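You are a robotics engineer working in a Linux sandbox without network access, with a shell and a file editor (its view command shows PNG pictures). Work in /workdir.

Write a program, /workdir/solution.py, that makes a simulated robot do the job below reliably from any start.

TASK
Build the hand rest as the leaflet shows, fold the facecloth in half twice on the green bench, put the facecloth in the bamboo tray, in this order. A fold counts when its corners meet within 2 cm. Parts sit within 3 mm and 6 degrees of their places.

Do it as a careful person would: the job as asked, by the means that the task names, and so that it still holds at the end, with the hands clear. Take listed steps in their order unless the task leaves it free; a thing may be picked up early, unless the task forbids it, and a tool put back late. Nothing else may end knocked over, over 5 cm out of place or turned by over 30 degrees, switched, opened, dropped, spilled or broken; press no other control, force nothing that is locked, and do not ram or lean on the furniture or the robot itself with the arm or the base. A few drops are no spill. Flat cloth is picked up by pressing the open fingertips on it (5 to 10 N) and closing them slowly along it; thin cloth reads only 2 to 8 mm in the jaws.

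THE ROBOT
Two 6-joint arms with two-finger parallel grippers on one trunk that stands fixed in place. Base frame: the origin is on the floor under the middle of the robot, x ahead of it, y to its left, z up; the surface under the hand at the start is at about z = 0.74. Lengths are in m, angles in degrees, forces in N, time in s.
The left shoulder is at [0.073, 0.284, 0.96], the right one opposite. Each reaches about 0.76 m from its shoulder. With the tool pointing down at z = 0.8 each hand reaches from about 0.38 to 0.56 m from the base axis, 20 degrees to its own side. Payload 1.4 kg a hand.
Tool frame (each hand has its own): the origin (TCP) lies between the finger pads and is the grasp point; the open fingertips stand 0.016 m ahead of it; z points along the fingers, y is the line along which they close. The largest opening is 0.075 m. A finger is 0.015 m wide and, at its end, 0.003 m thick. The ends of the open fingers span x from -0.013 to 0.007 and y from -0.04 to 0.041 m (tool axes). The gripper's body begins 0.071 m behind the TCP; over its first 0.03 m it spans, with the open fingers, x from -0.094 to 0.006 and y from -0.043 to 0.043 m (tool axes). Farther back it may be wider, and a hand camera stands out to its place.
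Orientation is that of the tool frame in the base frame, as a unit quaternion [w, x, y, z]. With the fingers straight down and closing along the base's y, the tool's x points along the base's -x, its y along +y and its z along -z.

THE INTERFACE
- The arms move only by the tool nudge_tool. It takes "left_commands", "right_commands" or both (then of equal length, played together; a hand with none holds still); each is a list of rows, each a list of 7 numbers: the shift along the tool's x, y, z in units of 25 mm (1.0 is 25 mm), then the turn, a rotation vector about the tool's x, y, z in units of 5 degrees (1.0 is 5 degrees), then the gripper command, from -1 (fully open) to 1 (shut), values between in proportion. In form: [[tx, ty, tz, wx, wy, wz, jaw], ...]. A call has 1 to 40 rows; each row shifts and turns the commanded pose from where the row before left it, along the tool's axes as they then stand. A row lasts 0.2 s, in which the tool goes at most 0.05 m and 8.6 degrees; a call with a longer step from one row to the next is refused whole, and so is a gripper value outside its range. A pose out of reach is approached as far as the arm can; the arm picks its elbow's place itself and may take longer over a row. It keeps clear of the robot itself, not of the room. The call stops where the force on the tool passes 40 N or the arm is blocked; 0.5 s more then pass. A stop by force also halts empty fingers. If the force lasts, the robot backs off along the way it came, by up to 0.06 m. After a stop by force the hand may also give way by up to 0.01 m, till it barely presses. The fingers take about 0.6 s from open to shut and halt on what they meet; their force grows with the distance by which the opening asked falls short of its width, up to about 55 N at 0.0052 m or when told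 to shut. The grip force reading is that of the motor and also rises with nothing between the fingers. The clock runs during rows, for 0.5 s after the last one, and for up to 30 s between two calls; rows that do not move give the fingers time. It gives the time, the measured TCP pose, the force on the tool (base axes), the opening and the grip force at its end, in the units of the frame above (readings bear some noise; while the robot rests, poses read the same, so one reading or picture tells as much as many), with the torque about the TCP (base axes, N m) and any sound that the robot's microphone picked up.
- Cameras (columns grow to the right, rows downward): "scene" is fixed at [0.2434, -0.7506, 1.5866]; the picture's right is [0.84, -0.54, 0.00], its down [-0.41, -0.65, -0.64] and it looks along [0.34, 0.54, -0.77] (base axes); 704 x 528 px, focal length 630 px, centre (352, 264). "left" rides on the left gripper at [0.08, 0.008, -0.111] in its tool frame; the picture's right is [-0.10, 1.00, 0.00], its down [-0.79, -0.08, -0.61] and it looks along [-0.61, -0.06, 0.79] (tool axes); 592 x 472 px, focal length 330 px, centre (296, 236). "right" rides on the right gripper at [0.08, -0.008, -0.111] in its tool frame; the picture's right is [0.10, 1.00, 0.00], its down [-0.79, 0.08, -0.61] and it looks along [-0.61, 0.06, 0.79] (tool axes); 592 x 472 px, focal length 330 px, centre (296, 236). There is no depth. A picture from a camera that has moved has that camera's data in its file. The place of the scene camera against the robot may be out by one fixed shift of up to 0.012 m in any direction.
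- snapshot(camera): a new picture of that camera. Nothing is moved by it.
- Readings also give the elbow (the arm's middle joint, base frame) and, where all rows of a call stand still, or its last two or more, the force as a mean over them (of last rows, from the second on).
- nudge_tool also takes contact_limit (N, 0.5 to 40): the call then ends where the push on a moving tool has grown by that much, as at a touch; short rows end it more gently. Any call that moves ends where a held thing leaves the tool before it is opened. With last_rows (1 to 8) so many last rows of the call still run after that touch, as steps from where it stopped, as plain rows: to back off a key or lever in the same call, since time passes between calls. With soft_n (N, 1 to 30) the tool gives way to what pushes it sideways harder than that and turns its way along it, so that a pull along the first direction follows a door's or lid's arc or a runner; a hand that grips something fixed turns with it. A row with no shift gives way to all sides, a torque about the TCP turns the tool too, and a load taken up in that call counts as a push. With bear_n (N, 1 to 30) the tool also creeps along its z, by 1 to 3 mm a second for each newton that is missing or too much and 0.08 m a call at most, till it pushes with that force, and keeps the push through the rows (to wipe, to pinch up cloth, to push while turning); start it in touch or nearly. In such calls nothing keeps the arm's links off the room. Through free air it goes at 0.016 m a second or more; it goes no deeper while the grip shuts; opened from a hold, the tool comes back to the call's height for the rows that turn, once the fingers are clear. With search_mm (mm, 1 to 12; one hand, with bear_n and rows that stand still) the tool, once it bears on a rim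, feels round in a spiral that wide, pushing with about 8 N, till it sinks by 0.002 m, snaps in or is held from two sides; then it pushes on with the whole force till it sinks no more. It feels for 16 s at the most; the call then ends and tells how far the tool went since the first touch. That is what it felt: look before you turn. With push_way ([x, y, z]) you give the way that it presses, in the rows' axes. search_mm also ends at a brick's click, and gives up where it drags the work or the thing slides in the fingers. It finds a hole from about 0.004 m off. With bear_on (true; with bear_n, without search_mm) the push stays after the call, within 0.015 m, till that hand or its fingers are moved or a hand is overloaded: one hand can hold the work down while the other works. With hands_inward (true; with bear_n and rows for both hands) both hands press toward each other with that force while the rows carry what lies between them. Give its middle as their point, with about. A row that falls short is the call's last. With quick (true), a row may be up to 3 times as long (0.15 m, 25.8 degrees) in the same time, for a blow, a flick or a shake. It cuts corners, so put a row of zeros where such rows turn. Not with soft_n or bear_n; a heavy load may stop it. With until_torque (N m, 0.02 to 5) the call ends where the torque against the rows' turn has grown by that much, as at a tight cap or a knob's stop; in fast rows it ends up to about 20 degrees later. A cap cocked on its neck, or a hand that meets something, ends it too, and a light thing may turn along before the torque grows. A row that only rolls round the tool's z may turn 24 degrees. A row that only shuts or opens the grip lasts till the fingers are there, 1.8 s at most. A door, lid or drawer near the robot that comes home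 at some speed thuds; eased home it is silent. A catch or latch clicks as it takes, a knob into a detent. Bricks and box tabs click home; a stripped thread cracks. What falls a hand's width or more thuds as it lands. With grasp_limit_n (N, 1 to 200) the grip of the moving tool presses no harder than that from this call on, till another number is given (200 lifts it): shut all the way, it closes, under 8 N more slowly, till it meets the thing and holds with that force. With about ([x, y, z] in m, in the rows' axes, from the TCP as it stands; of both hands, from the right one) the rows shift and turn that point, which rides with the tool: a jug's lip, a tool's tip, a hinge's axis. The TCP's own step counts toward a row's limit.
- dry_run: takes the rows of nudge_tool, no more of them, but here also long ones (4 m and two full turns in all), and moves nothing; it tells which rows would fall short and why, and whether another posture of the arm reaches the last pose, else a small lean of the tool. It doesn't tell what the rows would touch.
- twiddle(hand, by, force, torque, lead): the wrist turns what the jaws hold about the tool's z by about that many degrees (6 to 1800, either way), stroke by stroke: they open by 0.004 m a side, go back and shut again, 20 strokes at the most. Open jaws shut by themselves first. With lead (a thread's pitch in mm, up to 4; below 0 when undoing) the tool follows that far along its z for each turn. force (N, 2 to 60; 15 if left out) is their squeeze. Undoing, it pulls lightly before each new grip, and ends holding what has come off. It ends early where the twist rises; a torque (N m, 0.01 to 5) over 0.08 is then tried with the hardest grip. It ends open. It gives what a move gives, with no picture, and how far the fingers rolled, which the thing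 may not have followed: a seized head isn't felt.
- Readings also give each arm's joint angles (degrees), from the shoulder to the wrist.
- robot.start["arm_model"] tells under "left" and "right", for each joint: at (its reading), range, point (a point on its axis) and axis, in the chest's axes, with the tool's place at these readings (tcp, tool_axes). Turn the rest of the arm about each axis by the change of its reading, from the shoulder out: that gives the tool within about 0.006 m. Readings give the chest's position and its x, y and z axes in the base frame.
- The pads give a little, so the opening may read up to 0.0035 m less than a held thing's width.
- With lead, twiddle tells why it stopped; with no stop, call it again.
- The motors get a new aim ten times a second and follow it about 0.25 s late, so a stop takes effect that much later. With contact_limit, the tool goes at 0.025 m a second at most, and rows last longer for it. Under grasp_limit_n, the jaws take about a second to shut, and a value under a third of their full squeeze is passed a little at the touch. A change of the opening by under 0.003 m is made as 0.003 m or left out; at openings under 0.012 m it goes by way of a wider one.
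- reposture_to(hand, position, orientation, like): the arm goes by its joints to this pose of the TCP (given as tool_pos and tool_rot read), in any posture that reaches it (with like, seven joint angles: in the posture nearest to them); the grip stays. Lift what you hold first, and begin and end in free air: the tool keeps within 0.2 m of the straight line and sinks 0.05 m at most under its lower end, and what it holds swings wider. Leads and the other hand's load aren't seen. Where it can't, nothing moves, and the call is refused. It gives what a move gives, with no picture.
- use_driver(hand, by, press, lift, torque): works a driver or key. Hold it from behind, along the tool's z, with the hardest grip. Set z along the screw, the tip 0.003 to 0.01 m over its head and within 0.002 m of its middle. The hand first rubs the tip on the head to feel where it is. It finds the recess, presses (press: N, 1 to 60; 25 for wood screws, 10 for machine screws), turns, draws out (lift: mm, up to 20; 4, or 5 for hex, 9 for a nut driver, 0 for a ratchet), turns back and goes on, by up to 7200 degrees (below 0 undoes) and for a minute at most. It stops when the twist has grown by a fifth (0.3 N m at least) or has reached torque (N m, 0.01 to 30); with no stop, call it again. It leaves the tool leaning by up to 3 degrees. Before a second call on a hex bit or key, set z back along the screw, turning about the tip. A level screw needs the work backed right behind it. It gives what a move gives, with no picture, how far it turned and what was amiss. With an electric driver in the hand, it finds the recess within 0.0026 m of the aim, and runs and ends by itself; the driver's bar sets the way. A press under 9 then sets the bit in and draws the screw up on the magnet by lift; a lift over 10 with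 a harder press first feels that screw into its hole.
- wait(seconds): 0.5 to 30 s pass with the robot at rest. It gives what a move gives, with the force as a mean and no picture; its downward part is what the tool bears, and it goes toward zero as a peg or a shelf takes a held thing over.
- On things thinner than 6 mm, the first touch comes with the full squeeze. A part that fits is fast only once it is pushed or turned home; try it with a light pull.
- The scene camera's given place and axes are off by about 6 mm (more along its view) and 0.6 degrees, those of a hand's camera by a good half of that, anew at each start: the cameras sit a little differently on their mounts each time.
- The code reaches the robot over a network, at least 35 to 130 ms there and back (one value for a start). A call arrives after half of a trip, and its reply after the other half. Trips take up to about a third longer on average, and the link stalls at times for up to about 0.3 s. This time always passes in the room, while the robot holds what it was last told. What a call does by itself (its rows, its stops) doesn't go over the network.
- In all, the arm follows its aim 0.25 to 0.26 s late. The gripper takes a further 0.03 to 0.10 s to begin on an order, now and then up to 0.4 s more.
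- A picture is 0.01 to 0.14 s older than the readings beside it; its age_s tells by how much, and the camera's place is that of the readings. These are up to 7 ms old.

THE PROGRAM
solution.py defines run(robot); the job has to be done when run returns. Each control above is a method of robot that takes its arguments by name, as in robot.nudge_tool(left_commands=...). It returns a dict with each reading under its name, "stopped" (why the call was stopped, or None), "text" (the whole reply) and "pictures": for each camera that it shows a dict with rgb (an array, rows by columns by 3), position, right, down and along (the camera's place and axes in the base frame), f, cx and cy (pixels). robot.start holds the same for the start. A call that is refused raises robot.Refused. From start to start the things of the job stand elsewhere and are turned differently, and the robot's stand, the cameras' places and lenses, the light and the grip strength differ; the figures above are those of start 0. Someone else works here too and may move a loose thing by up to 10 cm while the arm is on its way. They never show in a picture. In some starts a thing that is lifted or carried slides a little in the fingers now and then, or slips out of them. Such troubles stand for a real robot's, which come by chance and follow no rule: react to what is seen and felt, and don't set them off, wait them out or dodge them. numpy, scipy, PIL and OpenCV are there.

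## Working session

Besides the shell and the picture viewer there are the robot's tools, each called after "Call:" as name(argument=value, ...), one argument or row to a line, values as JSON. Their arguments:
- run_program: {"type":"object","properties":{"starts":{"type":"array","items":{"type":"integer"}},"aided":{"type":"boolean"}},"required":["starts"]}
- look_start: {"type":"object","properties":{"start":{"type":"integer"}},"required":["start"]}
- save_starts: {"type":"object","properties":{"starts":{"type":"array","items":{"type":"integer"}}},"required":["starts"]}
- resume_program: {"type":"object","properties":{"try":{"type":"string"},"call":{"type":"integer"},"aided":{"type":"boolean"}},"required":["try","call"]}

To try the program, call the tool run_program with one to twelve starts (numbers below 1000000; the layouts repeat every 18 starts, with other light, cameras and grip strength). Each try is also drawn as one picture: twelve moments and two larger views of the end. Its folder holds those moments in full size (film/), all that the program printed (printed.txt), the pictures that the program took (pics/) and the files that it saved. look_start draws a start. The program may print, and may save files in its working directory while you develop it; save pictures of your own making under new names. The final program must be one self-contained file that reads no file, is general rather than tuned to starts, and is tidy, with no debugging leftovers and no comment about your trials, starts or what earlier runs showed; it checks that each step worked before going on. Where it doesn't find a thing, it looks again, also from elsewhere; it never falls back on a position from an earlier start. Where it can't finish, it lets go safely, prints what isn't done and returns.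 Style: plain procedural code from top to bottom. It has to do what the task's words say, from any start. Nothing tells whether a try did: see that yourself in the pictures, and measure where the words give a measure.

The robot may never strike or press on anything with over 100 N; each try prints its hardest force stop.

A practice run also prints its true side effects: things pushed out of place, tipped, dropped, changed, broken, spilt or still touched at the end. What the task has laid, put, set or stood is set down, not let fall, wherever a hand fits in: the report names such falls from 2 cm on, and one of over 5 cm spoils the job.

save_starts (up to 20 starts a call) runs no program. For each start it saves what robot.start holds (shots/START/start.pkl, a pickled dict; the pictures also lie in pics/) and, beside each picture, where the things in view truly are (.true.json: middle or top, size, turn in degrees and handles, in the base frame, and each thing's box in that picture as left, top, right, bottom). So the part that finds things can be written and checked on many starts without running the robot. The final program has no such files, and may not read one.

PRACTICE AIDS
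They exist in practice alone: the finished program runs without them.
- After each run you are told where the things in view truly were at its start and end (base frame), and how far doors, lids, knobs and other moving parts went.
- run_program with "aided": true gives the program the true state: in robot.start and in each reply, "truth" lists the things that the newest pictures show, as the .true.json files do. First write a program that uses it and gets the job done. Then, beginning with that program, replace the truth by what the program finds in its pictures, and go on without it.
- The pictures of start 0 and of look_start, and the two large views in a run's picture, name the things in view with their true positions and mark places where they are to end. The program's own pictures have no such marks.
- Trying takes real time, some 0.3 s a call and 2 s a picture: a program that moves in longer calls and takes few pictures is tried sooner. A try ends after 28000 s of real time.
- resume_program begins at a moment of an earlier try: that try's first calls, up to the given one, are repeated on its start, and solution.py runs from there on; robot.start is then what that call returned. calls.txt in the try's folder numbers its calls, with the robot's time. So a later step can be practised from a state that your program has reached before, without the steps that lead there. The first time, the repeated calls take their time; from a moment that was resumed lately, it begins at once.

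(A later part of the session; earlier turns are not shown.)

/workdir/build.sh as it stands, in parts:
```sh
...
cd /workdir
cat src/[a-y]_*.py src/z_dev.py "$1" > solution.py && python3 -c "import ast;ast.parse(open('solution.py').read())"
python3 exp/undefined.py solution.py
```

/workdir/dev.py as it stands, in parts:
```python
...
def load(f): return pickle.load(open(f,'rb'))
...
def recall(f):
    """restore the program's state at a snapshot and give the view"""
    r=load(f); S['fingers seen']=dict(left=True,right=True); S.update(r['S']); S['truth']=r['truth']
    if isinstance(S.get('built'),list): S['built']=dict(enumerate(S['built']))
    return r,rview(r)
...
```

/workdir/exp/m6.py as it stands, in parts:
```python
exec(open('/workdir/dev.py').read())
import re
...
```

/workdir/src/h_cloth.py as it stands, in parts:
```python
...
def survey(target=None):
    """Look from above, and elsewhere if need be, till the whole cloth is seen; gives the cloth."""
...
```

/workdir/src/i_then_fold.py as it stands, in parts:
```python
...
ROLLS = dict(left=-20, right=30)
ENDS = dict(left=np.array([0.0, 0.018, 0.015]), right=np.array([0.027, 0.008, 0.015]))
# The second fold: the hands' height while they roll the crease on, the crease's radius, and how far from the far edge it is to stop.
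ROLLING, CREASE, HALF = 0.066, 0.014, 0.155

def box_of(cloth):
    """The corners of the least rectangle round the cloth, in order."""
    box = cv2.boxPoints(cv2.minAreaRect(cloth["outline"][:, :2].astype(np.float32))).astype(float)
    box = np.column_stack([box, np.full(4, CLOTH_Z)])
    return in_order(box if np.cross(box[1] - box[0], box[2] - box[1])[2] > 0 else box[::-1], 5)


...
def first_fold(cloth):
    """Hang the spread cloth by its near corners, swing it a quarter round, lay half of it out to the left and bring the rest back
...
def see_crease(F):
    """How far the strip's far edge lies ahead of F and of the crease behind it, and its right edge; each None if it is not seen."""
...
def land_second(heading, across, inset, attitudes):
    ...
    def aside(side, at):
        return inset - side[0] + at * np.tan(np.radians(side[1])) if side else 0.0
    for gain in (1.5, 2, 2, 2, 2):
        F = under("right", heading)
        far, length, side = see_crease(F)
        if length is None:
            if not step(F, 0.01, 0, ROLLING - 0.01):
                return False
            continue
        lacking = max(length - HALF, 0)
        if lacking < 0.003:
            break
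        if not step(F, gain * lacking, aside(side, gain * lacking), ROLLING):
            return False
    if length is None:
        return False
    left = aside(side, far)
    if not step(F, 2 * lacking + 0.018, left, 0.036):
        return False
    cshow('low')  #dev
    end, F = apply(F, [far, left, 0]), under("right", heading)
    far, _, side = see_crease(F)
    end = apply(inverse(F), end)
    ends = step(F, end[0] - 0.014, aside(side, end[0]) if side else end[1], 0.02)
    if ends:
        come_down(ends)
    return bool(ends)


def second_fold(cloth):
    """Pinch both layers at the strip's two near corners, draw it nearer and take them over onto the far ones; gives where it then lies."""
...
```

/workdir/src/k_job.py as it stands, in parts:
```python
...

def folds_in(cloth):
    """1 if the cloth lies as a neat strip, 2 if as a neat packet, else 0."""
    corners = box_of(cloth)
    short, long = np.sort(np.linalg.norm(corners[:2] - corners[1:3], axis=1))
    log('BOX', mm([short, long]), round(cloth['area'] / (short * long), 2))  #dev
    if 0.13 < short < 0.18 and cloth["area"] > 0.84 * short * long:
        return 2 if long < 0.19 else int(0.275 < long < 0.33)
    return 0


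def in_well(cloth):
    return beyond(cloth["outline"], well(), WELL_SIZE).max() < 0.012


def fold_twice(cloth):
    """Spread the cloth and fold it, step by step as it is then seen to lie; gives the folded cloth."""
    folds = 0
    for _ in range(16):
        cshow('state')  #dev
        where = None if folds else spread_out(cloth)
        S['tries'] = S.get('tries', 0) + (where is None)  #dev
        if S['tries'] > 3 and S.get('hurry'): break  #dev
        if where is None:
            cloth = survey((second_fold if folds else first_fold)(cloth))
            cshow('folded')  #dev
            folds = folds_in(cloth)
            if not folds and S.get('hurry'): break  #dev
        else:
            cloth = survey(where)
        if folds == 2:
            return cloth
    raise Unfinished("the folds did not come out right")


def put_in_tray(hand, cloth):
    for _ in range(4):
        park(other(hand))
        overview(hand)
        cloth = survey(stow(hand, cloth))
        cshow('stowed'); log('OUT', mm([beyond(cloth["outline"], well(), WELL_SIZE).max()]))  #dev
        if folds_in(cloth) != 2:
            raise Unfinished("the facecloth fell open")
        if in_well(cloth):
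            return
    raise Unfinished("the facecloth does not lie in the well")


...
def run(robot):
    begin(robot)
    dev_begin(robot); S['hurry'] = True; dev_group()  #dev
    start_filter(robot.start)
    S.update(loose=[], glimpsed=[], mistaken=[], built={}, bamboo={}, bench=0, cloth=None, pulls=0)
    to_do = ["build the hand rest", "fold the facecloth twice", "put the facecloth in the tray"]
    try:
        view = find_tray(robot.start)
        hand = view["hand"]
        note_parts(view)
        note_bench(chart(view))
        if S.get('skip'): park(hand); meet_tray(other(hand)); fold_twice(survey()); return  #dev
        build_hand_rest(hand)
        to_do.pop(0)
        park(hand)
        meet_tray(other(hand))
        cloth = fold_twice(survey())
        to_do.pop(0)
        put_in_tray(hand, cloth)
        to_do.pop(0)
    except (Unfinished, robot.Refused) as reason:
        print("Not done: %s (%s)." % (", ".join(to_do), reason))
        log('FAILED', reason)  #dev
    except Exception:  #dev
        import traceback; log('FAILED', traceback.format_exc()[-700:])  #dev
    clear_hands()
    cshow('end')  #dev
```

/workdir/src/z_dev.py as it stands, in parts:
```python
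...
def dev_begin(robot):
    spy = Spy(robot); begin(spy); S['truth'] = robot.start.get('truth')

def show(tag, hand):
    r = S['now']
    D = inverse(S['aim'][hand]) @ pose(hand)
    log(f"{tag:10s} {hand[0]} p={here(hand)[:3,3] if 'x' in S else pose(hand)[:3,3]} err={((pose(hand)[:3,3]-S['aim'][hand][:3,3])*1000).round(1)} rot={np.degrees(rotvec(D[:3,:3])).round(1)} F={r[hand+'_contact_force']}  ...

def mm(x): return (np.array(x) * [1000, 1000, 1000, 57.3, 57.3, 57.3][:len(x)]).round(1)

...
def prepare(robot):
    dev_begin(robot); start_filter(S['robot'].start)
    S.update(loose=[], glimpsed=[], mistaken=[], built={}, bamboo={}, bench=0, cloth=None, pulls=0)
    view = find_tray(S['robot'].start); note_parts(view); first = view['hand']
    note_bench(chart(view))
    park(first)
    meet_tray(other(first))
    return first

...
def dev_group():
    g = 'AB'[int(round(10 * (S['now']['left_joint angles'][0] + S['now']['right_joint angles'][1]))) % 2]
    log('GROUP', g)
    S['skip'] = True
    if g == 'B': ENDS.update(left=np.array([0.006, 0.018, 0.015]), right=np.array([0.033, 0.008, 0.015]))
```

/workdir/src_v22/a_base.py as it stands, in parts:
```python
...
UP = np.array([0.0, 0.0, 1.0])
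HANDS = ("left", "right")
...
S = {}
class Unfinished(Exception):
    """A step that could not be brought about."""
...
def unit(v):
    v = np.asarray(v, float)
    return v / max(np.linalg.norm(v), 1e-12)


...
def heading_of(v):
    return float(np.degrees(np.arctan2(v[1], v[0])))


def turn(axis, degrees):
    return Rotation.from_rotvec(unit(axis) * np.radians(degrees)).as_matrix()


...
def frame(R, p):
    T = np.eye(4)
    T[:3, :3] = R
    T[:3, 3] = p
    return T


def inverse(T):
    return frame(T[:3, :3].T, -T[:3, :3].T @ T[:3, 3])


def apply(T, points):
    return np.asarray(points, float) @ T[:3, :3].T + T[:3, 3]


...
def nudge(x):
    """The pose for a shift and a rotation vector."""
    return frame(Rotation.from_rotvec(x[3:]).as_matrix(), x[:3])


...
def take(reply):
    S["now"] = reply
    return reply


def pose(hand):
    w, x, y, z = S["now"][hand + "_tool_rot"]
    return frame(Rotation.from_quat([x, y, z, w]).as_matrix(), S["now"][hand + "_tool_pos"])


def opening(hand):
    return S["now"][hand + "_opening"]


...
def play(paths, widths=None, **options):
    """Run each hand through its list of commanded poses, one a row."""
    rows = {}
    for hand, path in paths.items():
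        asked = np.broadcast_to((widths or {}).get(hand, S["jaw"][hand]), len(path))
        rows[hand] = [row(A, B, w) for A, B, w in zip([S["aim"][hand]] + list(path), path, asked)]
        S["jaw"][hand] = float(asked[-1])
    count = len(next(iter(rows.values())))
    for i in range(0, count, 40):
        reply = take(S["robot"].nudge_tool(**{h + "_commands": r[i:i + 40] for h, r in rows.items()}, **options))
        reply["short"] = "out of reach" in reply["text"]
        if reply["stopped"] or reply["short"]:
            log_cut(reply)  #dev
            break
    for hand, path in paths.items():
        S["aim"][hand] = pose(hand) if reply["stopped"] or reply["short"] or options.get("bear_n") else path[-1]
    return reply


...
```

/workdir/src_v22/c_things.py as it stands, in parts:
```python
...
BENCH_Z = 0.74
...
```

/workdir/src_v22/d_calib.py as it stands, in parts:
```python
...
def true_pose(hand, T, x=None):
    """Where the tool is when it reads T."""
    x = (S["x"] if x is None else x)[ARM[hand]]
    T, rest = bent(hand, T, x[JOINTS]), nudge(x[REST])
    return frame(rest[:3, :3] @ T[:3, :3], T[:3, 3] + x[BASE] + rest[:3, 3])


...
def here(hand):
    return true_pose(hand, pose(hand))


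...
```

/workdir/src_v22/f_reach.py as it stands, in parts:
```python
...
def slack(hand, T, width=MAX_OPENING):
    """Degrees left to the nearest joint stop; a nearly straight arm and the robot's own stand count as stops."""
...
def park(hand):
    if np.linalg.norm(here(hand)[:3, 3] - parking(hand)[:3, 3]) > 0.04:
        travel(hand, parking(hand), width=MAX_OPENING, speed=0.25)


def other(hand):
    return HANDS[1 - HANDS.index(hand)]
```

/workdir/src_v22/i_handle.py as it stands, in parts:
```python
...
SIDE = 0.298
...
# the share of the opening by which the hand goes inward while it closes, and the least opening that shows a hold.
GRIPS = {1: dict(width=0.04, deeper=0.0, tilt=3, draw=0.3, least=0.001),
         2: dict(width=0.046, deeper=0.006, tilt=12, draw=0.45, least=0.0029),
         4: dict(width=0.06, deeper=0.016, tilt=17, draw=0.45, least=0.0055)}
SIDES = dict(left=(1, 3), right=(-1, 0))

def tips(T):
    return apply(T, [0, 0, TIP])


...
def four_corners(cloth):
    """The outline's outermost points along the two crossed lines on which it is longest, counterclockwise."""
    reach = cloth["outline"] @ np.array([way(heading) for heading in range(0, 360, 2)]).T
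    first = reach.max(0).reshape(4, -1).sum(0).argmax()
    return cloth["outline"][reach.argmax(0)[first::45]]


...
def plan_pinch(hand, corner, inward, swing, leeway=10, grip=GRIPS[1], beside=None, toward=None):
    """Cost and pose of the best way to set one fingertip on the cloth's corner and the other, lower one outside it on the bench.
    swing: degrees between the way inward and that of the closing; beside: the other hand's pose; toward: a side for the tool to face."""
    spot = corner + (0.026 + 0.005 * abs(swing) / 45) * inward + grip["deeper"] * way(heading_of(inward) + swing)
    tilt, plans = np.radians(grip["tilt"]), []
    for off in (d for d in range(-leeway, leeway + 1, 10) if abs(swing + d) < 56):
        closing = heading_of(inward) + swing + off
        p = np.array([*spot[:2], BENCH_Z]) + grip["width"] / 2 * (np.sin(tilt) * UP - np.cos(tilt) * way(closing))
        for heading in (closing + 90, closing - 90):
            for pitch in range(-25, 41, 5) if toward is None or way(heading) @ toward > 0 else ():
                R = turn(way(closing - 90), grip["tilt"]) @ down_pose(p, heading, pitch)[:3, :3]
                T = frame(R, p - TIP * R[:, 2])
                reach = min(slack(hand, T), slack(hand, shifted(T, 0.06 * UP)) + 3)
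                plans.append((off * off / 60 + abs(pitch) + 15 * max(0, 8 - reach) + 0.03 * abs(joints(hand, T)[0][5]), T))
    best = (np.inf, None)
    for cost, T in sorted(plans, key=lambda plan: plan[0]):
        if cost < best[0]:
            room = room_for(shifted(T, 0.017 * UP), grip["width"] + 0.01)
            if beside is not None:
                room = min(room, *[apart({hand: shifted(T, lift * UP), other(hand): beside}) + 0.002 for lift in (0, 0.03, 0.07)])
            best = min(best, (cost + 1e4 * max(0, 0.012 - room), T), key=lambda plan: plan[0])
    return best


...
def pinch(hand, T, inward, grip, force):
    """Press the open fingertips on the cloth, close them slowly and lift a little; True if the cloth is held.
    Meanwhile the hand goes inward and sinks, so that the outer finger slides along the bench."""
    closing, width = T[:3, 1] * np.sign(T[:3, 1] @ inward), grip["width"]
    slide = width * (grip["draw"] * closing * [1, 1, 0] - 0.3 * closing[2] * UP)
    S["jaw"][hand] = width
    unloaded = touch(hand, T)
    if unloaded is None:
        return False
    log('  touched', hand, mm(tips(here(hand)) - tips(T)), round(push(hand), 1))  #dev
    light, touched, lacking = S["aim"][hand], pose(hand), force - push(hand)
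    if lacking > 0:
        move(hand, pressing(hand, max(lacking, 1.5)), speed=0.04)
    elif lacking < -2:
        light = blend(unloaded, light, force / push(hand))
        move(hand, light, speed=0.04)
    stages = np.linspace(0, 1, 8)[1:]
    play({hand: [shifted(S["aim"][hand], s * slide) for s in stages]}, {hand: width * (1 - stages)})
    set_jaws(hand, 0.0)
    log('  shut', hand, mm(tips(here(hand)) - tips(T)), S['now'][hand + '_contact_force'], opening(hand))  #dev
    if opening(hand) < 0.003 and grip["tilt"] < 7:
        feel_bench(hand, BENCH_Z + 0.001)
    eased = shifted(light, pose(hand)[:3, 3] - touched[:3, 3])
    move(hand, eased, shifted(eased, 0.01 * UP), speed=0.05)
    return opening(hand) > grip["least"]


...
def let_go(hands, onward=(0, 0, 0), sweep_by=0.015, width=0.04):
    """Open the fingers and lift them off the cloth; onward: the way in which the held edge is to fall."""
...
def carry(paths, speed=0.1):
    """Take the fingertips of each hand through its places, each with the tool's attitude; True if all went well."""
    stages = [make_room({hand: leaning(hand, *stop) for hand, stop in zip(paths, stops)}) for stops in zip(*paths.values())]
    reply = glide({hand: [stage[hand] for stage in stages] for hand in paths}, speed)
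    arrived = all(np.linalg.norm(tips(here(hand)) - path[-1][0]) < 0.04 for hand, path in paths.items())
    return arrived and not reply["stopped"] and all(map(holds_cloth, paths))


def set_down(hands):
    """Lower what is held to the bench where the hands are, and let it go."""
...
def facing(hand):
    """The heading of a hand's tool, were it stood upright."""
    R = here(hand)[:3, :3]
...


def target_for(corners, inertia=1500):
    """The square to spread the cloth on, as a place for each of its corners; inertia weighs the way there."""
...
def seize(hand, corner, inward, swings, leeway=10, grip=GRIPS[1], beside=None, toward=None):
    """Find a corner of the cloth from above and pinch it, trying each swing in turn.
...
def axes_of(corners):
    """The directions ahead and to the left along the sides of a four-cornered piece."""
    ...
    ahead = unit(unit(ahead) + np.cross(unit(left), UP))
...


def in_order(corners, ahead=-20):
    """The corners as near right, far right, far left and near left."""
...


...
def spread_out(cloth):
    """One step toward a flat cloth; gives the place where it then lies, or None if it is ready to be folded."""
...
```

```bash
cd /workdir; cp -r src src_v23; python3 - <<'EOF'
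import re
def sub(f,a,b,n=1):
    s=open(f).read(); assert s.count(a)>=1,(f,a); open(f,'w').write(s.replace(a,b) if n==0 else s.replace(a,b,n))
f='src/i_handle.py'
sub(f,'''GRIPS = {1: dict(width=0.04, deeper=0.0, tilt=3, draw=0.3, least=0.001),
         2: dict(width=0.046, deeper=0.006, tilt=12, draw=0.45, least=0.0029),
         4: dict(width=0.06, deeper=0.016, tilt=17, draw=0.45, least=0.0055)}''',
'''GRIPS = {1: dict(width=0.04, deeper=0.0, tilt=3, draw=0.3, least=0.001, above=0.0),
         2: dict(width=0.046, deeper=0.006, tilt=12, draw=0.45, least=0.0029, above=0.0),
         4: dict(width=0.06, deeper=0.016, tilt=17, draw=0.45, least=0.0055, above=0.0)}
# For the top layer alone.
SKIMS = (dict(width=0.04, deeper=0.008, tilt=0, draw=0.3, least=0.001), dict(width=0.036, deeper=0.03, tilt=0, draw=0.0, least=0.001))''')
sub(f,'p = np.array([*spot[:2], BENCH_Z])','p = np.array([*spot[:2], BENCH_Z + grip["above"]])')
sub(f,'if opening(hand) < 0.003 and grip["tilt"] < 7:','if opening(hand) < 0.003 and grip["tilt"] < 7 and not grip["above"]:')
open(f,'a').write('''

def peel(hand, cloth, corner, layers):
    """Pinch only the top layer at a corner of the folded cloth; True if something is held."""
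    S["skims"] += 1
    grip = dict(SKIMS[S["skims"] % 2], above=0.005 * layers)
    park(other(hand))
    held = seize(hand, corner, unit(cloth["middle"] - corner), (0, 0, 0), 40, grip) is not None
    log('PEEL', hand, layers, S["skims"] % 2, held, opening(hand)); cshow('peeled')  #dev
    return held


def shake_out(hand, cloth, corner, layers):
    """Hang the cloth by the top layer of a corner, so that it falls open, and lay it out; gives where it then lies."""
    if not peel(hand, cloth, corner, layers):
        return cloth["middle"]
    square = in_order(target_for(four_corners(cloth), 0))
    start, near = tips(here(hand)), square[SIDES[hand][1]]
    onward = unit(square.mean(0) - near)
    path = [start + [0, 0, 0.1], (start + near) / 2 + 0.3 * UP, near + 0.4 * UP] + [near + s * onward + z * UP for s, z in TRAIL]
    carry({hand: [(p, facing(hand)) for p in path[:3]]}, 0.14)
    log('  hanging', opening(hand)); cshow('hang')  #dev
    if carry({hand: [(p, facing(hand)) for p in path[3:]]}, 0.12):
        let_go([hand], onward)
    else:
        set_down([hand])
    return square.mean(0)


def turn_back(cloth, corner):
    """Open the strip again by taking the top layer's near corner to the left; gives where the cloth then lies."""
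    if not peel("left", cloth, corner, 2):
        return cloth["middle"]
    square, start = in_order(target_for(four_corners(cloth), 0)), tips(here("left"))
    onward = unit((square[3] - corner) * [1, 1, 0])
    path = [start + s * onward + z * UP for s, z in ((0.01, 0.04), (0.07, 0.11), (0.15, 0.13), (0.22, 0.09), (0.28, 0.005))]
    if carry({"left": [(p, facing("left")) for p in path]}, 0.1):
        log('  turned', opening('left'))  #dev
        let_go(["left"], onward)
    else:
        set_down(["left"])
    return square.mean(0)
''')
sub(f,'SIDES = dict(','''# How far on and how high a corner goes while the cloth that hangs from it is laid out.
TRAIL = ((-0.02, 0.385), (0.05, 0.35), (0.11, 0.305), (0.19, 0.225), (0.26, 0.135), (0.35, 0.02))
SIDES = dict(''')
f='src/i_then_fold.py'
sub(f,'ENDS = dict(left=np.array([0.0, 0.018, 0.015]), right=np.array([0.027, 0.008, 0.015]))','ENDS = dict(left=np.array([0.003, 0.018, 0.015]), right=np.array([0.029, 0.013, 0.015]))')
sub(f,'ROLLING, CREASE, HALF = 0.066, 0.014, 0.155','ROLLING, CREASE, HALF = 0.066, 0.014, 0.153')
sub(f,'''        lacking = max(length - HALF, 0)
''','''        lacking = max(min(length - HALF, (far - 0.056) / gain), 0)
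''')
sub(f,'''    far, _, side = see_crease(F)
    end = apply(inverse(F), end)
    ends = step(F, end[0] - 0.014, aside(side, end[0]) if side else end[1], 0.02)''','''    side, end = see_crease(F)[2], apply(inverse(F), end)
    ends = step(F, end[0] - 0.024, np.clip(aside(side, end[0]), end[1] - 0.008, end[1] + 0.008) if side else end[1], 0.02)''')
f='src/k_job.py'
s=open(f).read(); a=s.index('def folds_in'); b=s.index('def in_well'); c=s.index('def fold_twice'); d=s.index('def put_in_tray')
s=s[:a]+'''# For the strip and the packet: the bounds of its length along the open side, of its width at the far end,
# and of the notches that a corner out of place leaves at the near and the far end of the open side.
BOUNDS = {1: np.array([[0.303, 0.3175], [0.143, 0.152], [0, 0.0155], [0, 0.012]]),
          2: np.array([[0.1565, 0.166], [0.15, 0.165], [0, 0.016], [0, 0.012]])}


def misfit(cloth, folds):
    """By how much the outline departs from that of a cloth whose corners meet."""
    corners = box_of(cloth)
    x, y, _ = apply(inverse(frame(turn(UP, heading_of(axes_of(corners)[0])), corners[0])), cloth["outline"]).T

    def span(along, across, first):
        slices = [along[np.abs(across - at) < 0.002] for at in first + np.arange(0, 0.031, 0.0025)]
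        return np.mean([np.ptp(part) if len(part) else 0.0 for part in slices])
    sizes = np.array([span(x, y, 0.018), span(y, x, x.max() - 0.055), *np.linalg.norm(cloth["outline"] - corners[:2, None], axis=2).min(1)])
    low, high = BOUNDS[folds].T
    log('FIT', folds, mm(sizes[:3]), mm(sizes[3:]), mm([x.max(), y.max()]))  #dev
    return max(*(low - sizes), *(sizes - high), x.max() - high[0] - 0.007, y.max() - high[1] - 0.006)


'''+s[b:c]+'''def flatten(cloth):
    """Spread the cloth till it is ready to be folded; one that will not spread is shaken out by one corner after another."""
    for step in range(1, 28):
        cshow('state')  #dev
        where = spread_out(cloth)
        if where is None:
            return cloth
        cloth = survey(where)
        if step % 9 == 0 and cloth["area"] < 0.75 * SIDE ** 2:
            hand = HANDS[step // 9 % 2]
            cloth = survey(shake_out(hand, cloth, in_order(four_corners(cloth))[SIDES[hand][1]], 2))
    raise Unfinished("the facecloth would not lie flat")


def fold_twice(cloth):
    """Fold the cloth and check each fold; one whose corners do not meet is opened and made anew."""
    for attempt in range(8):
        leeway = 0.001 * attempt
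        if S['now']['t'] > S.get('until', 1e9): break  #dev
        cloth = survey(first_fold(flatten(cloth)))
        cshow('folded')  #dev
        for _ in range(3):
            if S.get('trial') and S.get('shaken'): break  #dev
            if misfit(cloth, 1) < leeway:
                cloth = survey(second_fold(cloth))
                cshow('folded')  #dev
        if misfit(cloth, 2) < leeway and not S.get('trial'):
            return cloth
        for _ in range(3):
            if S['now']['t'] > S.get('until', 1e9) + 100: break  #dev
            corners = box_of(cloth)
            if cloth["area"] < 0.38 * SIDE ** 2:
                S['shaken'] = True  #dev
                cloth = survey(shake_out("right", cloth, corners[1], 4))
            elif misfit(cloth, 1) < 0.03:
                cloth = survey(turn_back(cloth, corners[0]))
            else:
                break
            cshow('undone')  #dev
    raise Unfinished("the folds did not come out right")


'''+s[d:]
s=s.replace('if folds_in(cloth) != 2:','if misfit(cloth, 2) > 0.03:').replace('cloth=None, pulls=0)','cloth=None, pulls=0, skims=0)')
s=s.replace("    dev_begin(robot); S['hurry'] = True; dev_group()  #dev\n","    dev_begin(robot)  #dev\n").replace("    to_do = [","    dev_group()  #dev\n    to_do = [")
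open(f,'w').write(s)
f='src/z_dev.py'
s=open(f).read(); s=s[:s.index("    S['skip'] = True")]+"""    S['skip'] = True; S['trial'] = True; S['until'] = 640
    S['skims'] = int(g == 'A')
"""
open(f,'w').write(s)
EOF
./build.sh exp/none.py
cat > exp/mock.py <<'EOF'
# kinematic stand-in for the robot: finds Python errors and poses out of reach
exec(open('/workdir/dev.py').read())
import builtins
def log(*a): print(*a)
def cshow(*a): pass
def snap(*a): pass
def log_cut(r): pass
class Mock:
    Refused=RuntimeError
    def __init__(s,r): s.r=r; s.now=dict(r['now']); s.T={h:S['aim'][h] for h in HANDS}; s.t=0; s.least=99
    def reply(s):
        for h in HANDS:
            T=s.T[h]; q=Rotation.from_matrix(T[:3,:3]).as_quat(); s.now[h+'_tool_pos']=T[:3,3]; s.now[h+'_tool_rot']=[q[3],*q[:3]]
            s.now[h+'_contact_force']=[0,0,8.0*(tips(true_pose(h,T))[2]<0.765)]
        return dict(s.now,stopped=None,text='')
    def nudge_tool(s,**kw):
        for h in HANDS:
            for row_ in kw.get(h+'_commands') or []:
                assert np.linalg.norm(row_[:3])<=2 and np.linalg.norm(row_[3:6])<=1.72,row_
                s.T[h]=s.T[h]@nudge(np.array(row_[:6])*([0.025]*3+[np.radians(5)]*3)); s.now[h+'_opening']=max((1-row_[6])/2*0.075,0.0035)
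                s.least=min(s.least,slack(h,true_pose(h,s.T[h]),0.04))
        s.t+=0.2*max(len(kw.get(h+'_commands') or []) for h in HANDS)+0.5
        return s.reply()
def stage(f):
    r,v=recall(f); S['robot']=Mock(r); take(S['robot'].reply()); S.setdefault('skims',0)
    globals()['look']=lambda hand: v
    return r,v
EOF
cat > exp/m7.py <<'EOF'
exec(open('/workdir/exp/mock.py').read())
for s in (72,75,78,81,85):
    fs=sorted(glob.glob(f'/workdir/runs/037_start{s}/snap_*')); ks=[k for k,f in enumerate(fs) if 'scene_folded' in f]
    for k,n in zip(ks[-2:],(1,2)):
        stage(fs[k-1]); c=load(fs[k])['S']['cloth']; S['cloth']=c
        m=misfit(c,n); B=box_of(c)
        p=turn_back(c,B[0]) if n==1 else shake_out('right',c,B[1],4)
        print('==',s,n,round(1000*m,1),'least slack %.1f'%S['robot'].least,'t %.0f'%S['robot'].t,tips(here('left' if n==1 else 'right')).round(2))
EOF
python3 exp/m7.py | grep -v "touched\|shut\|pair"
```

```text
FIT 1 [312.9 147.    9.2] [4.2] [317.7 150.7]
  seize left 0 [-2.9 16.4]
PEEL left 2 1 True 0.0035
target [0.43 0.  ] cost 15 of 15
  turned 0.0035
== 72 1 -4.0 least slack 7.2 t 27 [0.31 0.32 0.8 ]
FIT 2 [164.6 161.   11.2] [9.2] [170.1 169.9]
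  seize right 36 [-8.6  9.3]
PEEL right 4 0 True 0.0035
target [0.43 0.  ] cost 15 of 15
  hanging 0.0035
== 72 2 -1.1 least slack 4.6 t 39 [0.56 0.1  0.83]
FIT 1 [315.1 145.7  11.7] [1.6] [319.6 149.9]
  seize left 0 [-0.9 11.6]
PEEL left 2 1 True 0.0035
target [0.44 0.09] cost 21 of 21
  turned 0.0035
== 75 1 -1.6 least slack 9.5 t 25 [0.37 0.31 0.8 ]
FIT 2 [158.1 156.7   5.7] [8.6] [160.5 162.7]
  seize right 37 [-3.3  6. ]
PEEL right 4 0 True 0.0035
target [0.44 0.09] cost 21 of 21
  hanging 0.0035
== 75 2 -1.6 least slack 5.0 t 39 [0.58 0.17 0.83]
FIT 1 [307.3 149.2  11.9] [3.6] [312.  153.3]
  seize left 1 [12.   9.7]
PEEL left 2 1 True 0.0035
target [0.43 0.01] cost 15 of 15
  turned 0.0035
== 78 1 -2.8 least slack 7.2 t 27 [0.3  0.39 0.8 ]
FIT 2 [168.5 151.3   9.8] [6.9] [172.7 160.4]
  seize right 40 [-4.1  5.6]
PEEL right 4 0 True 0.0035
target [0.43 0.01] cost 15 of 15
  hanging 0.0035
== 78 2 2.5 least slack 4.8 t 38 [0.56 0.11 0.83]
FIT 1 [306.3 149.7  15.6] [4.3] [309.9 153.6]
  seize left 0 [-0.6 18.5]
PEEL left 2 1 True 0.0035
target [0.44 0.07] cost 20 of 20
  turned 0.0035
== 81 1 0.1 least slack 8.7 t 27 [0.37 0.31 0.8 ]
FIT 2 [160.5 166.4  10.3] [4.9] [163.  169.4]
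  seize right 47 [-6.3  0.6]
PEEL right 4 0 True 0.0035
target [0.44 0.07] cost 20 of 20
  hanging 0.0035
== 81 2 1.4 least slack 5.1 t 38 [0.58 0.14 0.83]
FIT 1 [301.7 148.4   7.6] [3.] [305.5 152.5]
  seize left 0 [-0.2 11. ]
PEEL left 2 1 True 0.0035
target [0.42 0.01] cost 18 of 18
  turned 0.0035
== 85 1 1.3 least slack 9.5 t 25 [0.33 0.3  0.8 ]
FIT 2 [160.4 155.2   9. ] [5.6] [165.  157.5]
  seize right 40 [-5.   2.5]
PEEL right 4 0 True 0.0035
target [0.42 0.01] cost 18 of 18
  hanging 0.0035
== 85 2 -3.9 least slack 3.8 t 39 [0.55 0.1  0.83]
```

Call:
run_program(
  starts=[90,91,92,93,94,96,97,99,101,103,105,106],
  aided=true,
)

```text
start 90: the program ran to its end; ended at 656 s after 356 calls; force stops 2, the hardest at 40 N; side effects: none; picture: runs/038_start90/film.png
truly, at the start (base frame, m): walnut bridge middle [0.446, -0.419, 0.756], turned 155.0 degrees; brass leg middle [0.553, -0.315, 0.782], turned -26.0 degrees; brass leg middle [0.472, -0.275, 0.782], turned -26.0 degrees; wrist cushion middle [0.531, -0.375, 0.759], turned 152.0 degrees; wrist cushion middle [0.429, -0.325, 0.759], turned 156.0 degrees; facecloth middle [0.479, 0.192, 0.755], its own corners [[0.428, 0.248, 0.743], [0.363, 0.136, 0.752], [0.596, 0.139, 0.743], [0.561, 0.337, 0.746]], 48% lying open; green bench top [0.577, -0.053, 0.74], turned -90.0 degrees; bamboo tray top [0.471, -0.369, 0.747], turned 154.0 degrees; bamboo tray middle [0.457, -0.397, 0.751], turned 154.0 degrees
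truly, at the end (base frame, m): walnut bridge middle [0.446, -0.419, 0.756], turned 155.0 degrees; brass leg middle [0.553, -0.315, 0.782], turned -26.0 degrees; brass leg middle [0.472, -0.275, 0.782], turned -26.0 degrees; wrist cushion middle [0.531, -0.375, 0.759], turned 152.0 degrees; wrist cushion middle [0.429, -0.325, 0.759], turned 156.0 degrees; facecloth middle [0.438, -0.07, 0.751], its own corners [[0.317, -0.033, 0.743], [0.335, -0.179, 0.743], [0.33, -0.024, 0.743], [0.555, 0.085, 0.754]], 46% lying open; green bench top [0.577, -0.053, 0.74], turned -90.0 degrees; bamboo tray top [0.471, -0.369, 0.747], turned 154.0 degrees; bamboo tray middle [0.457, -0.397, 0.751], turned 154.0 degrees
Not done: build the hand rest, fold the facecloth twice, put the facecloth in the tray (the folds did not come out right).

start 91: the program ran to its end; ended at 774 s after 365 calls; force stops 0; side effects: none; picture: runs/038_start91/film.png
truly, at the start (base frame, m): walnut bridge middle [0.42, -0.159, 0.756], turned 22.0 degrees; brass leg middle [0.424, -0.308, 0.782], turned -159.0 degrees; brass leg middle [0.508, -0.276, 0.782], turned -159.0 degrees; wrist cushion middle [0.394, -0.251, 0.759], turned 19.0 degrees; wrist cushion middle [0.501, -0.21, 0.759], turned 23.0 degrees; facecloth middle [0.492, 0.267, 0.756], its own corners [[0.464, 0.291, 0.743], [0.378, 0.243, 0.75], [0.595, 0.233, 0.743], [0.546, 0.401, 0.745]], 43% lying open; green bench top [0.527, 0.047, 0.74], turned -90.0 degrees; bamboo tray top [0.44, -0.211, 0.747], turned 21.0 degrees; bamboo tray middle [0.429, -0.182, 0.751], turned 21.0 degrees
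truly, at the end (base frame, m): walnut bridge middle [0.42, -0.159, 0.756], turned 22.0 degrees; brass leg middle [0.424, -0.308, 0.782], turned -159.0 degrees; brass leg middle [0.508, -0.276, 0.782], turned -159.0 degrees; wrist cushion middle [0.394, -0.251, 0.759], turned 19.0 degrees; wrist cushion middle [0.501, -0.21, 0.759], turned 23.0 degrees; facecloth middle [0.488, 0.245, 0.747], its own corners [[0.632, 0.179, 0.745], [0.338, 0.165, 0.743], [0.356, 0.165, 0.749], [0.637, 0.2, 0.765]], 53% lying open; green bench top [0.527, 0.047, 0.74], turned -90.0 degrees; bamboo tray top [0.44, -0.211, 0.747], turned 21.0 degrees; bamboo tray middle [0.429, -0.182, 0.751], turned 21.0 degrees
Not done: build the hand rest, fold the facecloth twice, put the facecloth in the tray (the folds did not come out right).

start 92: the program ran to its end; ended at 819 s after 397 calls; force stops 0; side effects: none; picture: runs/038_start92/film.png
truly, at the start (base frame, m): walnut bridge middle [0.461, -0.262, 0.756], turned 87.0 degrees; brass leg middle [0.598, -0.322, 0.782], turned -94.0 degrees; brass leg middle [0.605, -0.232, 0.782], turned -94.0 degrees; wrist cushion middle [0.534, -0.324, 0.759], turned 84.0 degrees; wrist cushion middle [0.542, -0.211, 0.759], turned 88.0 degrees; facecloth middle [0.556, 0.329, 0.754], its own corners [[0.496, 0.405, 0.743], [0.434, 0.289, 0.753], [0.672, 0.252, 0.743], [0.67, 0.454, 0.746]], 51% lying open; green bench top [0.627, 0.097, 0.74], turned -90.0 degrees; bamboo tray top [0.517, -0.266, 0.747], turned 86.0 degrees; bamboo tray middle [0.486, -0.264, 0.751], turned 86.0 degrees
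truly, at the end (base frame, m): walnut bridge middle [0.461, -0.262, 0.756], turned 87.0 degrees; brass leg middle [0.598, -0.322, 0.782], turned -94.0 degrees; brass leg middle [0.605, -0.232, 0.782], turned -94.0 degrees; wrist cushion middle [0.534, -0.324, 0.759], turned 84.0 degrees; wrist cushion middle [0.542, -0.211, 0.759], turned 88.0 degrees; facecloth middle [0.485, 0.109, 0.746], its own corners [[0.652, 0.052, 0.743], [0.623, 0.075, 0.743], [0.331, 0.047, 0.745], [0.366, 0.003, 0.751]], 57% lying open; green bench top [0.627, 0.097, 0.74], turned -90.0 degrees; bamboo tray top [0.517, -0.266, 0.747], turned 86.0 degrees; bamboo tray middle [0.486, -0.264, 0.751], turned 86.0 degrees
Not done: build the hand rest, fold the facecloth twice, put the facecloth in the tray (the folds did not come out right).

start 93: the program ran to its end; ended at 752 s after 375 calls; force stops 1, the hardest at 40 N; side effects: none; picture: runs/038_start93/film.png
truly, at the start (base frame, m): walnut bridge middle [0.46, -0.278, 0.756], turned 173.0 degrees; brass leg middle [0.528, -0.144, 0.782], turned -8.0 degrees; brass leg middle [0.439, -0.132, 0.782], turned -8.0 degrees; wrist cushion middle [0.526, -0.209, 0.759], turned 170.0 degrees; wrist cushion middle [0.413, -0.194, 0.759], turned 174.0 degrees; facecloth middle [0.455, 0.152, 0.756], its own corners [[0.399, 0.205, 0.743], [0.347, 0.086, 0.753], [0.584, 0.103, 0.743], [0.496, 0.302, 0.746]], 45% lying open; green bench top [0.527, -0.003, 0.74], turned -90.0 degrees; bamboo tray top [0.467, -0.222, 0.747], turned 172.0 degrees; bamboo tray middle [0.463, -0.252, 0.751], turned 172.0 degrees; hand rest leaflet middle [0.73, -0.192, 0.873], turned -91.0 degrees
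truly, at the end (base frame, m): walnut bridge middle [0.46, -0.278, 0.756], turned 173.0 degrees; brass leg middle [0.528, -0.144, 0.782], turned -8.0 degrees; brass leg middle [0.439, -0.132, 0.782], turned -8.0 degrees; wrist cushion middle [0.526, -0.209, 0.759], turned 170.0 degrees; wrist cushion middle [0.413, -0.194, 0.759], turned 174.0 degrees; facecloth middle [0.382, 0.105, 0.749], its own corners [[0.56, 0.189, 0.747], [0.474, 0.054, 0.743], [0.245, -0.005, 0.743], [0.402, -0.035, 0.746]], 55% lying open; green bench top [0.527, -0.003, 0.74], turned -90.0 degrees; bamboo tray top [0.467, -0.222, 0.747], turned 172.0 degrees; bamboo tray middle [0.463, -0.252, 0.751], turned 172.0 degrees
Not done: build the hand rest, fold the facecloth twice, put the facecloth in the tray (the folds did not come out right).

start 94: the program ran to its end; ended at 975 s after 504 calls; force stops 0; side effects: none; picture: runs/038_start94/film.png
truly, at the start (base frame, m): walnut bridge middle [0.353, -0.201, 0.756], turned 8.0 degrees; brass leg middle [0.321, -0.347, 0.782], turned -173.0 degrees; brass leg middle [0.41, -0.337, 0.782], turned -173.0 degrees; wrist cushion middle [0.306, -0.285, 0.759], turned 5.0 degrees; wrist cushion middle [0.419, -0.271, 0.759], turned 9.0 degrees; facecloth middle [0.444, 0.223, 0.755], its own corners [[0.404, 0.282, 0.743], [0.324, 0.183, 0.752], [0.549, 0.159, 0.743], [0.55, 0.353, 0.746]], 48% lying open; green bench top [0.527, 0.047, 0.74], turned -90.0 degrees; bamboo tray top [0.36, -0.257, 0.747], turned 7.0 degrees; bamboo tray middle [0.356, -0.226, 0.751], turned 7.0 degrees
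truly, at the end (base frame, m): walnut bridge middle [0.353, -0.201, 0.756], turned 8.0 degrees; brass leg middle [0.321, -0.347, 0.782], turned -173.0 degrees; brass leg middle [0.41, -0.337, 0.782], turned -173.0 degrees; wrist cushion middle [0.306, -0.285, 0.759], turned 5.0 degrees; wrist cushion middle [0.419, -0.271, 0.759], turned 9.0 degrees; facecloth middle [0.444, 0.241, 0.753], its own corners [[0.499, 0.168, 0.743], [0.509, 0.194, 0.762], [0.524, 0.173, 0.743], [0.505, 0.158, 0.752]], 28% lying open; green bench top [0.527, 0.047, 0.74], turned -90.0 degrees; bamboo tray top [0.36, -0.257, 0.747], turned 7.0 degrees; bamboo tray middle [0.356, -0.226, 0.751], turned 7.0 degrees
truly, parts that move: light switch rocker turns from -7 (shut) to 7 (open) degrees: 7 at the start, 7 to 7 on the way, 7 at the end
Not done: build the hand rest, fold the facecloth twice, put the facecloth in the tray (the folds did not come out right).

start 96: the program ran to its end; ended at 1119 s after 530 calls; force stops 0; side effects: none; picture: runs/038_start96/film.png
truly, at the start (base frame, m): walnut bridge middle [0.391, -0.43, 0.756], turned 73.0 degrees; brass leg middle [0.51, -0.521, 0.782], turned -108.0 degrees; brass leg middle [0.537, -0.435, 0.782], turned -108.0 degrees; wrist cushion middle [0.447, -0.508, 0.759], turned 70.0 degrees; wrist cushion middle [0.481, -0.399, 0.759], turned 74.0 degrees; facecloth middle [0.457, 0.2, 0.755], its own corners [[0.395, 0.234, 0.743], [0.362, 0.113, 0.755], [0.58, 0.188, 0.743], [0.479, 0.362, 0.746]], 48% lying open; green bench top [0.527, -0.053, 0.74], turned -90.0 degrees; bamboo tray top [0.444, -0.447, 0.747], turned 72.0 degrees; bamboo tray middle [0.415, -0.438, 0.751], turned 72.0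 degrees
truly, at the end (base frame, m): walnut bridge middle [0.391, -0.43, 0.756], turned 73.0 degrees; brass leg middle [0.537, -0.435, 0.782], turned -108.0 degrees; wrist cushion middle [0.447, -0.508, 0.759], turned 70.0 degrees; wrist cushion middle [0.481, -0.399, 0.759], turned 74.0 degrees; facecloth middle [0.502, 0.168, 0.746], its own corners [[0.651, 0.123, 0.743], [0.666, 0.13, 0.753], [0.374, 0.083, 0.749], [0.36, 0.076, 0.752]], 53% lying open; green bench top [0.527, -0.053, 0.74], turned -90.0 degrees; bamboo tray top [0.444, -0.447, 0.747], turned 72.0 degrees; bamboo tray middle [0.415, -0.438, 0.751], turned 72.0 degrees
Not done: build the hand rest, fold the facecloth twice, put the facecloth in the tray (the folds did not come out right).

start 97: the program ran to its end; ended at 835 s after 413 calls; force stops 0; side effects: none; picture: runs/038_start97/film.png
truly, at the start (base frame, m): walnut bridge middle [0.403, -0.263, 0.756], turned -132.0 degrees; brass leg middle [0.334, -0.13, 0.782], turned 47.0 degrees; brass leg middle [0.273, -0.196, 0.782], turned 47.0 degrees; wrist cushion middle [0.386, -0.169, 0.759], turned -135.0 degrees; wrist cushion middle [0.308, -0.252, 0.759], turned -131.0 degrees; facecloth middle [0.491, 0.147, 0.755], its own corners [[0.393, 0.202, 0.743], [0.39, 0.068, 0.754], [0.618, 0.127, 0.743], [0.521, 0.304, 0.745]], 50% lying open; green bench top [0.528, -0.053, 0.74], turned -90.0 degrees; bamboo tray top [0.362, -0.225, 0.747], turned -133.0 degrees; bamboo tray middle [0.384, -0.246, 0.751], turned -133.0 degrees; hand rest leaflet middle [0.725, -0.24, 0.873], turned -88.0 degrees
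truly, at the end (base frame, m): walnut bridge middle [0.403, -0.263, 0.756], turned -132.0 degrees; brass leg middle [0.334, -0.13, 0.782], turned 47.0 degrees; brass leg middle [0.273, -0.196, 0.782], turned 47.0 degrees; wrist cushion middle [0.386, -0.169, 0.759], turned -135.0 degrees; wrist cushion middle [0.308, -0.252, 0.759], turned -131.0 degrees; facecloth middle [0.447, 0.068, 0.746], its own corners [[0.296, -0.002, 0.743], [0.59, 0.004, 0.75], [0.607, 0.013, 0.755], [0.316, -0.014, 0.747]], 53% lying open; green bench top [0.528, -0.053, 0.74], turned -90.0 degrees; bamboo tray top [0.362, -0.225, 0.747], turned -133.0 degrees; bamboo tray middle [0.384, -0.246, 0.751], turned -133.0 degrees
truly, parts that move: light switch rocker turns from -7 (shut) to 7 (open) degrees: 7 at the start, 7 to 7 on the way, 7 at the end
Not done: build the hand rest, fold the facecloth twice, put the facecloth in the tray (the folds did not come out right).

start 99: the program ran to its end; ended at 658 s after 337 calls; force stops 0; side effects: none; picture: runs/038_start99/film.png
truly, at the start (base frame, m): walnut bridge middle [0.426, -0.334, 0.756], turned -162.0 degrees; brass leg middle [0.431, -0.185, 0.782], turned 17.0 degrees; brass leg middle [0.345, -0.212, 0.782], turned 17.0 degrees; wrist cushion middle [0.457, -0.244, 0.759], turned -165.0 degrees; wrist cushion middle [0.348, -0.278, 0.759], turned -161.0 degrees; facecloth middle [0.443, 0.219, 0.755], its own corners [[0.371, 0.255, 0.743], [0.347, 0.139, 0.753], [0.578, 0.213, 0.743], [0.466, 0.386, 0.745]], 47% lying open; green bench top [0.527, -0.003, 0.74], turned -90.0 degrees; bamboo tray top [0.409, -0.281, 0.747], turned -163.0 degrees; bamboo tray middle [0.418, -0.31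, 0.751], turned -163.0 degrees
truly, at the end (base frame, m): walnut bridge middle [0.426, -0.334, 0.756], turned -162.0 degrees; brass leg middle [0.431, -0.185, 0.782], turned 17.0 degrees; brass leg middle [0.345, -0.212, 0.782], turned 17.0 degrees; wrist cushion middle [0.457, -0.244, 0.759], turned -165.0 degrees; wrist cushion middle [0.348, -0.278, 0.759], turned -161.0 degrees; facecloth middle [0.425, 0.146, 0.748], its own corners [[0.506, 0.062, 0.786], [0.34, 0.288, 0.774], [0.271, 0.055, 0.743], [0.567, 0.04, 0.743]], 62% lying open; green bench top [0.527, -0.003, 0.74], turned -90.0 degrees; bamboo tray top [0.409, -0.281, 0.747], turned -163.0 degrees; bamboo tray middle [0.418, -0.31, 0.751], turned -163.0 degrees
Not done: build the hand rest, fold the facecloth twice, put the facecloth in the tray (the folds did not come out right).

start 101: the program ran to its end; ended at 1213 s after 619 calls; force stops 0; side effects: none; picture: runs/038_start101/film.png
truly, at the start (base frame, m): walnut bridge middle [0.304, -0.243, 0.756], turned 69.0 degrees; brass leg middle [0.417, -0.342, 0.782], turned -112.0 degrees; brass leg middle [0.45, -0.258, 0.782], turned -112.0 degrees; wrist cushion middle [0.355, -0.325, 0.759], turned 66.0 degrees; wrist cushion middle [0.397, -0.219, 0.759], turned 70.0 degrees; facecloth middle [0.372, 0.307, 0.755], its own corners [[0.302, 0.332, 0.743], [0.298, 0.205, 0.752], [0.494, 0.32, 0.743], [0.371, 0.47, 0.746]], 48% lying open; green bench top [0.477, 0.147, 0.74], turned -90.0 degrees; bamboo tray top [0.356, -0.264, 0.747], turned 68.0 degrees; bamboo tray middle [0.327, -0.253, 0.751], turned 68.0 degrees; hand rest leaflet middle [0.689, 0.003, 0.873], turned -95.0 degrees
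truly, at the end (base frame, m): walnut bridge middle [0.304, -0.243, 0.756], turned 69.0 degrees; brass leg middle [0.417, -0.342, 0.782], turned -112.0 degrees; brass leg middle [0.45, -0.258, 0.782], turned -112.0 degrees; wrist cushion middle [0.355, -0.325, 0.759], turned 66.0 degrees; wrist cushion middle [0.397, -0.219, 0.759], turned 70.0 degrees; facecloth middle [0.503, 0.261, 0.746], its own corners [[0.65, 0.225, 0.743], [0.662, 0.191, 0.75], [0.37, 0.174, 0.743], [0.358, 0.191, 0.748]], 55% lying open; green bench top [0.477, 0.147, 0.74], turned -90.0 degrees; bamboo tray top [0.356, -0.264, 0.747], turned 68.0 degrees; bamboo tray middle [0.327, -0.253, 0.751], turned 68.0 degrees
Not done: build the hand rest, fold the facecloth twice, put the facecloth in the tray (the folds did not come out right).

start 103: the program ran to its end; ended at 863 s after 418 calls; force stops 0; side effects: none; picture: runs/038_start103/film.png
truly, at the start (base frame, m): walnut bridge middle [0.37, -0.413, 0.756], turned -75.0 degrees; brass leg middle [0.221, -0.399, 0.782], turned 104.0 degrees; brass leg middle [0.242, -0.486, 0.782], turned 104.0 degrees; wrist cushion middle [0.281, -0.377, 0.759], turned -78.0 degrees; wrist cushion middle [0.308, -0.487, 0.759], turned -74.0 degrees; facecloth middle [0.428, 0.211, 0.756], its own corners [[0.361, 0.252, 0.743], [0.33, 0.128, 0.755], [0.55, 0.196, 0.743], [0.456, 0.372, 0.746]], 48% lying open; green bench top [0.528, -0.003, 0.74], turned -90.0 degrees; bamboo tray top [0.315, -0.427, 0.747], turned -76.0 degrees; bamboo tray middle [0.345, -0.42, 0.751], turned -76.0 degrees
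truly, at the end (base frame, m): walnut bridge middle [0.37, -0.413, 0.756], turned -75.0 degrees; brass leg middle [0.221, -0.399, 0.782], turned 104.0 degrees; brass leg middle [0.242, -0.486, 0.782], turned 104.0 degrees; wrist cushion middle [0.281, -0.377, 0.759], turned -78.0 degrees; wrist cushion middle [0.308, -0.487, 0.759], turned -74.0 degrees; facecloth middle [0.424, 0.029, 0.746], its own corners [[0.291, -0.061, 0.745], [0.296, -0.064, 0.75], [0.586, -0.011, 0.754], [0.578, -0.017, 0.744]], 52% lying open; green bench top [0.528, -0.003, 0.74], turned -90.0 degrees; bamboo tray top [0.315, -0.427, 0.747], turned -76.0 degrees; bamboo tray middle [0.345, -0.42, 0.751], turned -76.0 degrees
Not done: build the hand rest, fold the facecloth twice, put the facecloth in the tray (the folds did not come out right).

start 105: the program ran to its end; ended at 747 s after 347 calls; force stops 0; side effects: none; picture: runs/038_start105/film.png
truly, at the start (base frame, m): walnut bridge middle [0.342, -0.323, 0.756], turned -151.0 degrees; brass leg middle [0.321, -0.174, 0.782], turned 28.0 degrees; brass leg middle [0.241, -0.216, 0.782], turned 28.0 degrees; wrist cushion middle [0.357, -0.228, 0.759], turned -154.0 degrees; wrist cushion middle [0.256, -0.281, 0.759], turned -150.0 degrees; facecloth middle [0.472, 0.189, 0.756], its own corners [[0.416, 0.235, 0.743], [0.364, 0.121, 0.757], [0.588, 0.155, 0.743], [0.527, 0.345, 0.746]], 46% lying open; green bench top [0.477, -0.003, 0.74], turned -90.0 degrees; bamboo tray top [0.316, -0.273, 0.747], turned -152.0 degrees; bamboo tray middle [0.33, -0.3, 0.751], turned -152.0 degrees; hand rest leaflet middle [0.669, -0.084, 0.873], turned -91.0 degrees
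truly, at the end (base frame, m): walnut bridge middle [0.342, -0.323, 0.756], turned -151.0 degrees; brass leg middle [0.321, -0.174, 0.782], turned 28.0 degrees; brass leg middle [0.241, -0.216, 0.782], turned 28.0 degrees; wrist cushion middle [0.357, -0.228, 0.759], turned -154.0 degrees; wrist cushion middle [0.256, -0.281, 0.759], turned -150.0 degrees; facecloth middle [0.533, 0.227, 0.748], its own corners [[0.661, 0.149, 0.744], [0.377, 0.173, 0.751], [0.395, 0.226, 0.763], [0.684, 0.201, 0.751]], 46% lying open; green bench top [0.477, -0.003, 0.74], turned -90.0 degrees; bamboo tray top [0.316, -0.273, 0.747], turned -152.0 degrees; bamboo tray middle [0.33, -0.3, 0.751], turned -152.0 degrees
truly, parts that move: light switch rocker turns from -7 (shut) to 7 (open) degrees: 7 at the start, 7 to 7 on the way, 7 at the end
Not done: build the hand rest, fold the facecloth twice, put the facecloth in the tray (the folds did not come out right).

start 106: the program ran to its end; ended at 648 s after 314 calls; force stops 0; side effects: hand towel on the floor; picture: runs/038_start106/film.png
truly, at the start (base frame, m): walnut bridge middle [0.487, -0.28, 0.756], turned 0.0 degrees; brass leg middle [0.434, -0.42, 0.782], turned 179.0 degrees; brass leg middle [0.524, -0.422, 0.782], turned 179.0 degrees; wrist cushion middle [0.429, -0.356, 0.759], turned -3.0 degrees; wrist cushion middle [0.542, -0.358, 0.759], turned 1.0 degrees; facecloth middle [0.58, 0.101, 0.755], its own corners [[0.522, 0.155, 0.743], [0.469, 0.034, 0.752], [0.7, 0.062, 0.743], [0.654, 0.25, 0.746]], 48% lying open; green bench top [0.577, -0.053, 0.74], turned -90.0 degrees; bamboo tray top [0.486, -0.336, 0.747], turned -1.0 degrees; bamboo tray middle [0.487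, -0.305, 0.751], turned -1.0 degrees
truly, at the end (base frame, m): walnut bridge middle [0.487, -0.28, 0.756], turned 0.0 degrees; brass leg middle [0.434, -0.42, 0.782], turned 179.0 degrees; brass leg middle [0.524, -0.422, 0.782], turned 179.0 degrees; wrist cushion middle [0.429, -0.356, 0.759], turned -3.0 degrees; wrist cushion middle [0.542, -0.358, 0.759], turned 1.0 degrees; green bench top [0.577, -0.053, 0.74], turned -90.0 degrees; bamboo tray top [0.486, -0.336, 0.747], turned -1.0 degrees; bamboo tray middle [0.487, -0.305, 0.751], turned -1.0 degrees
```

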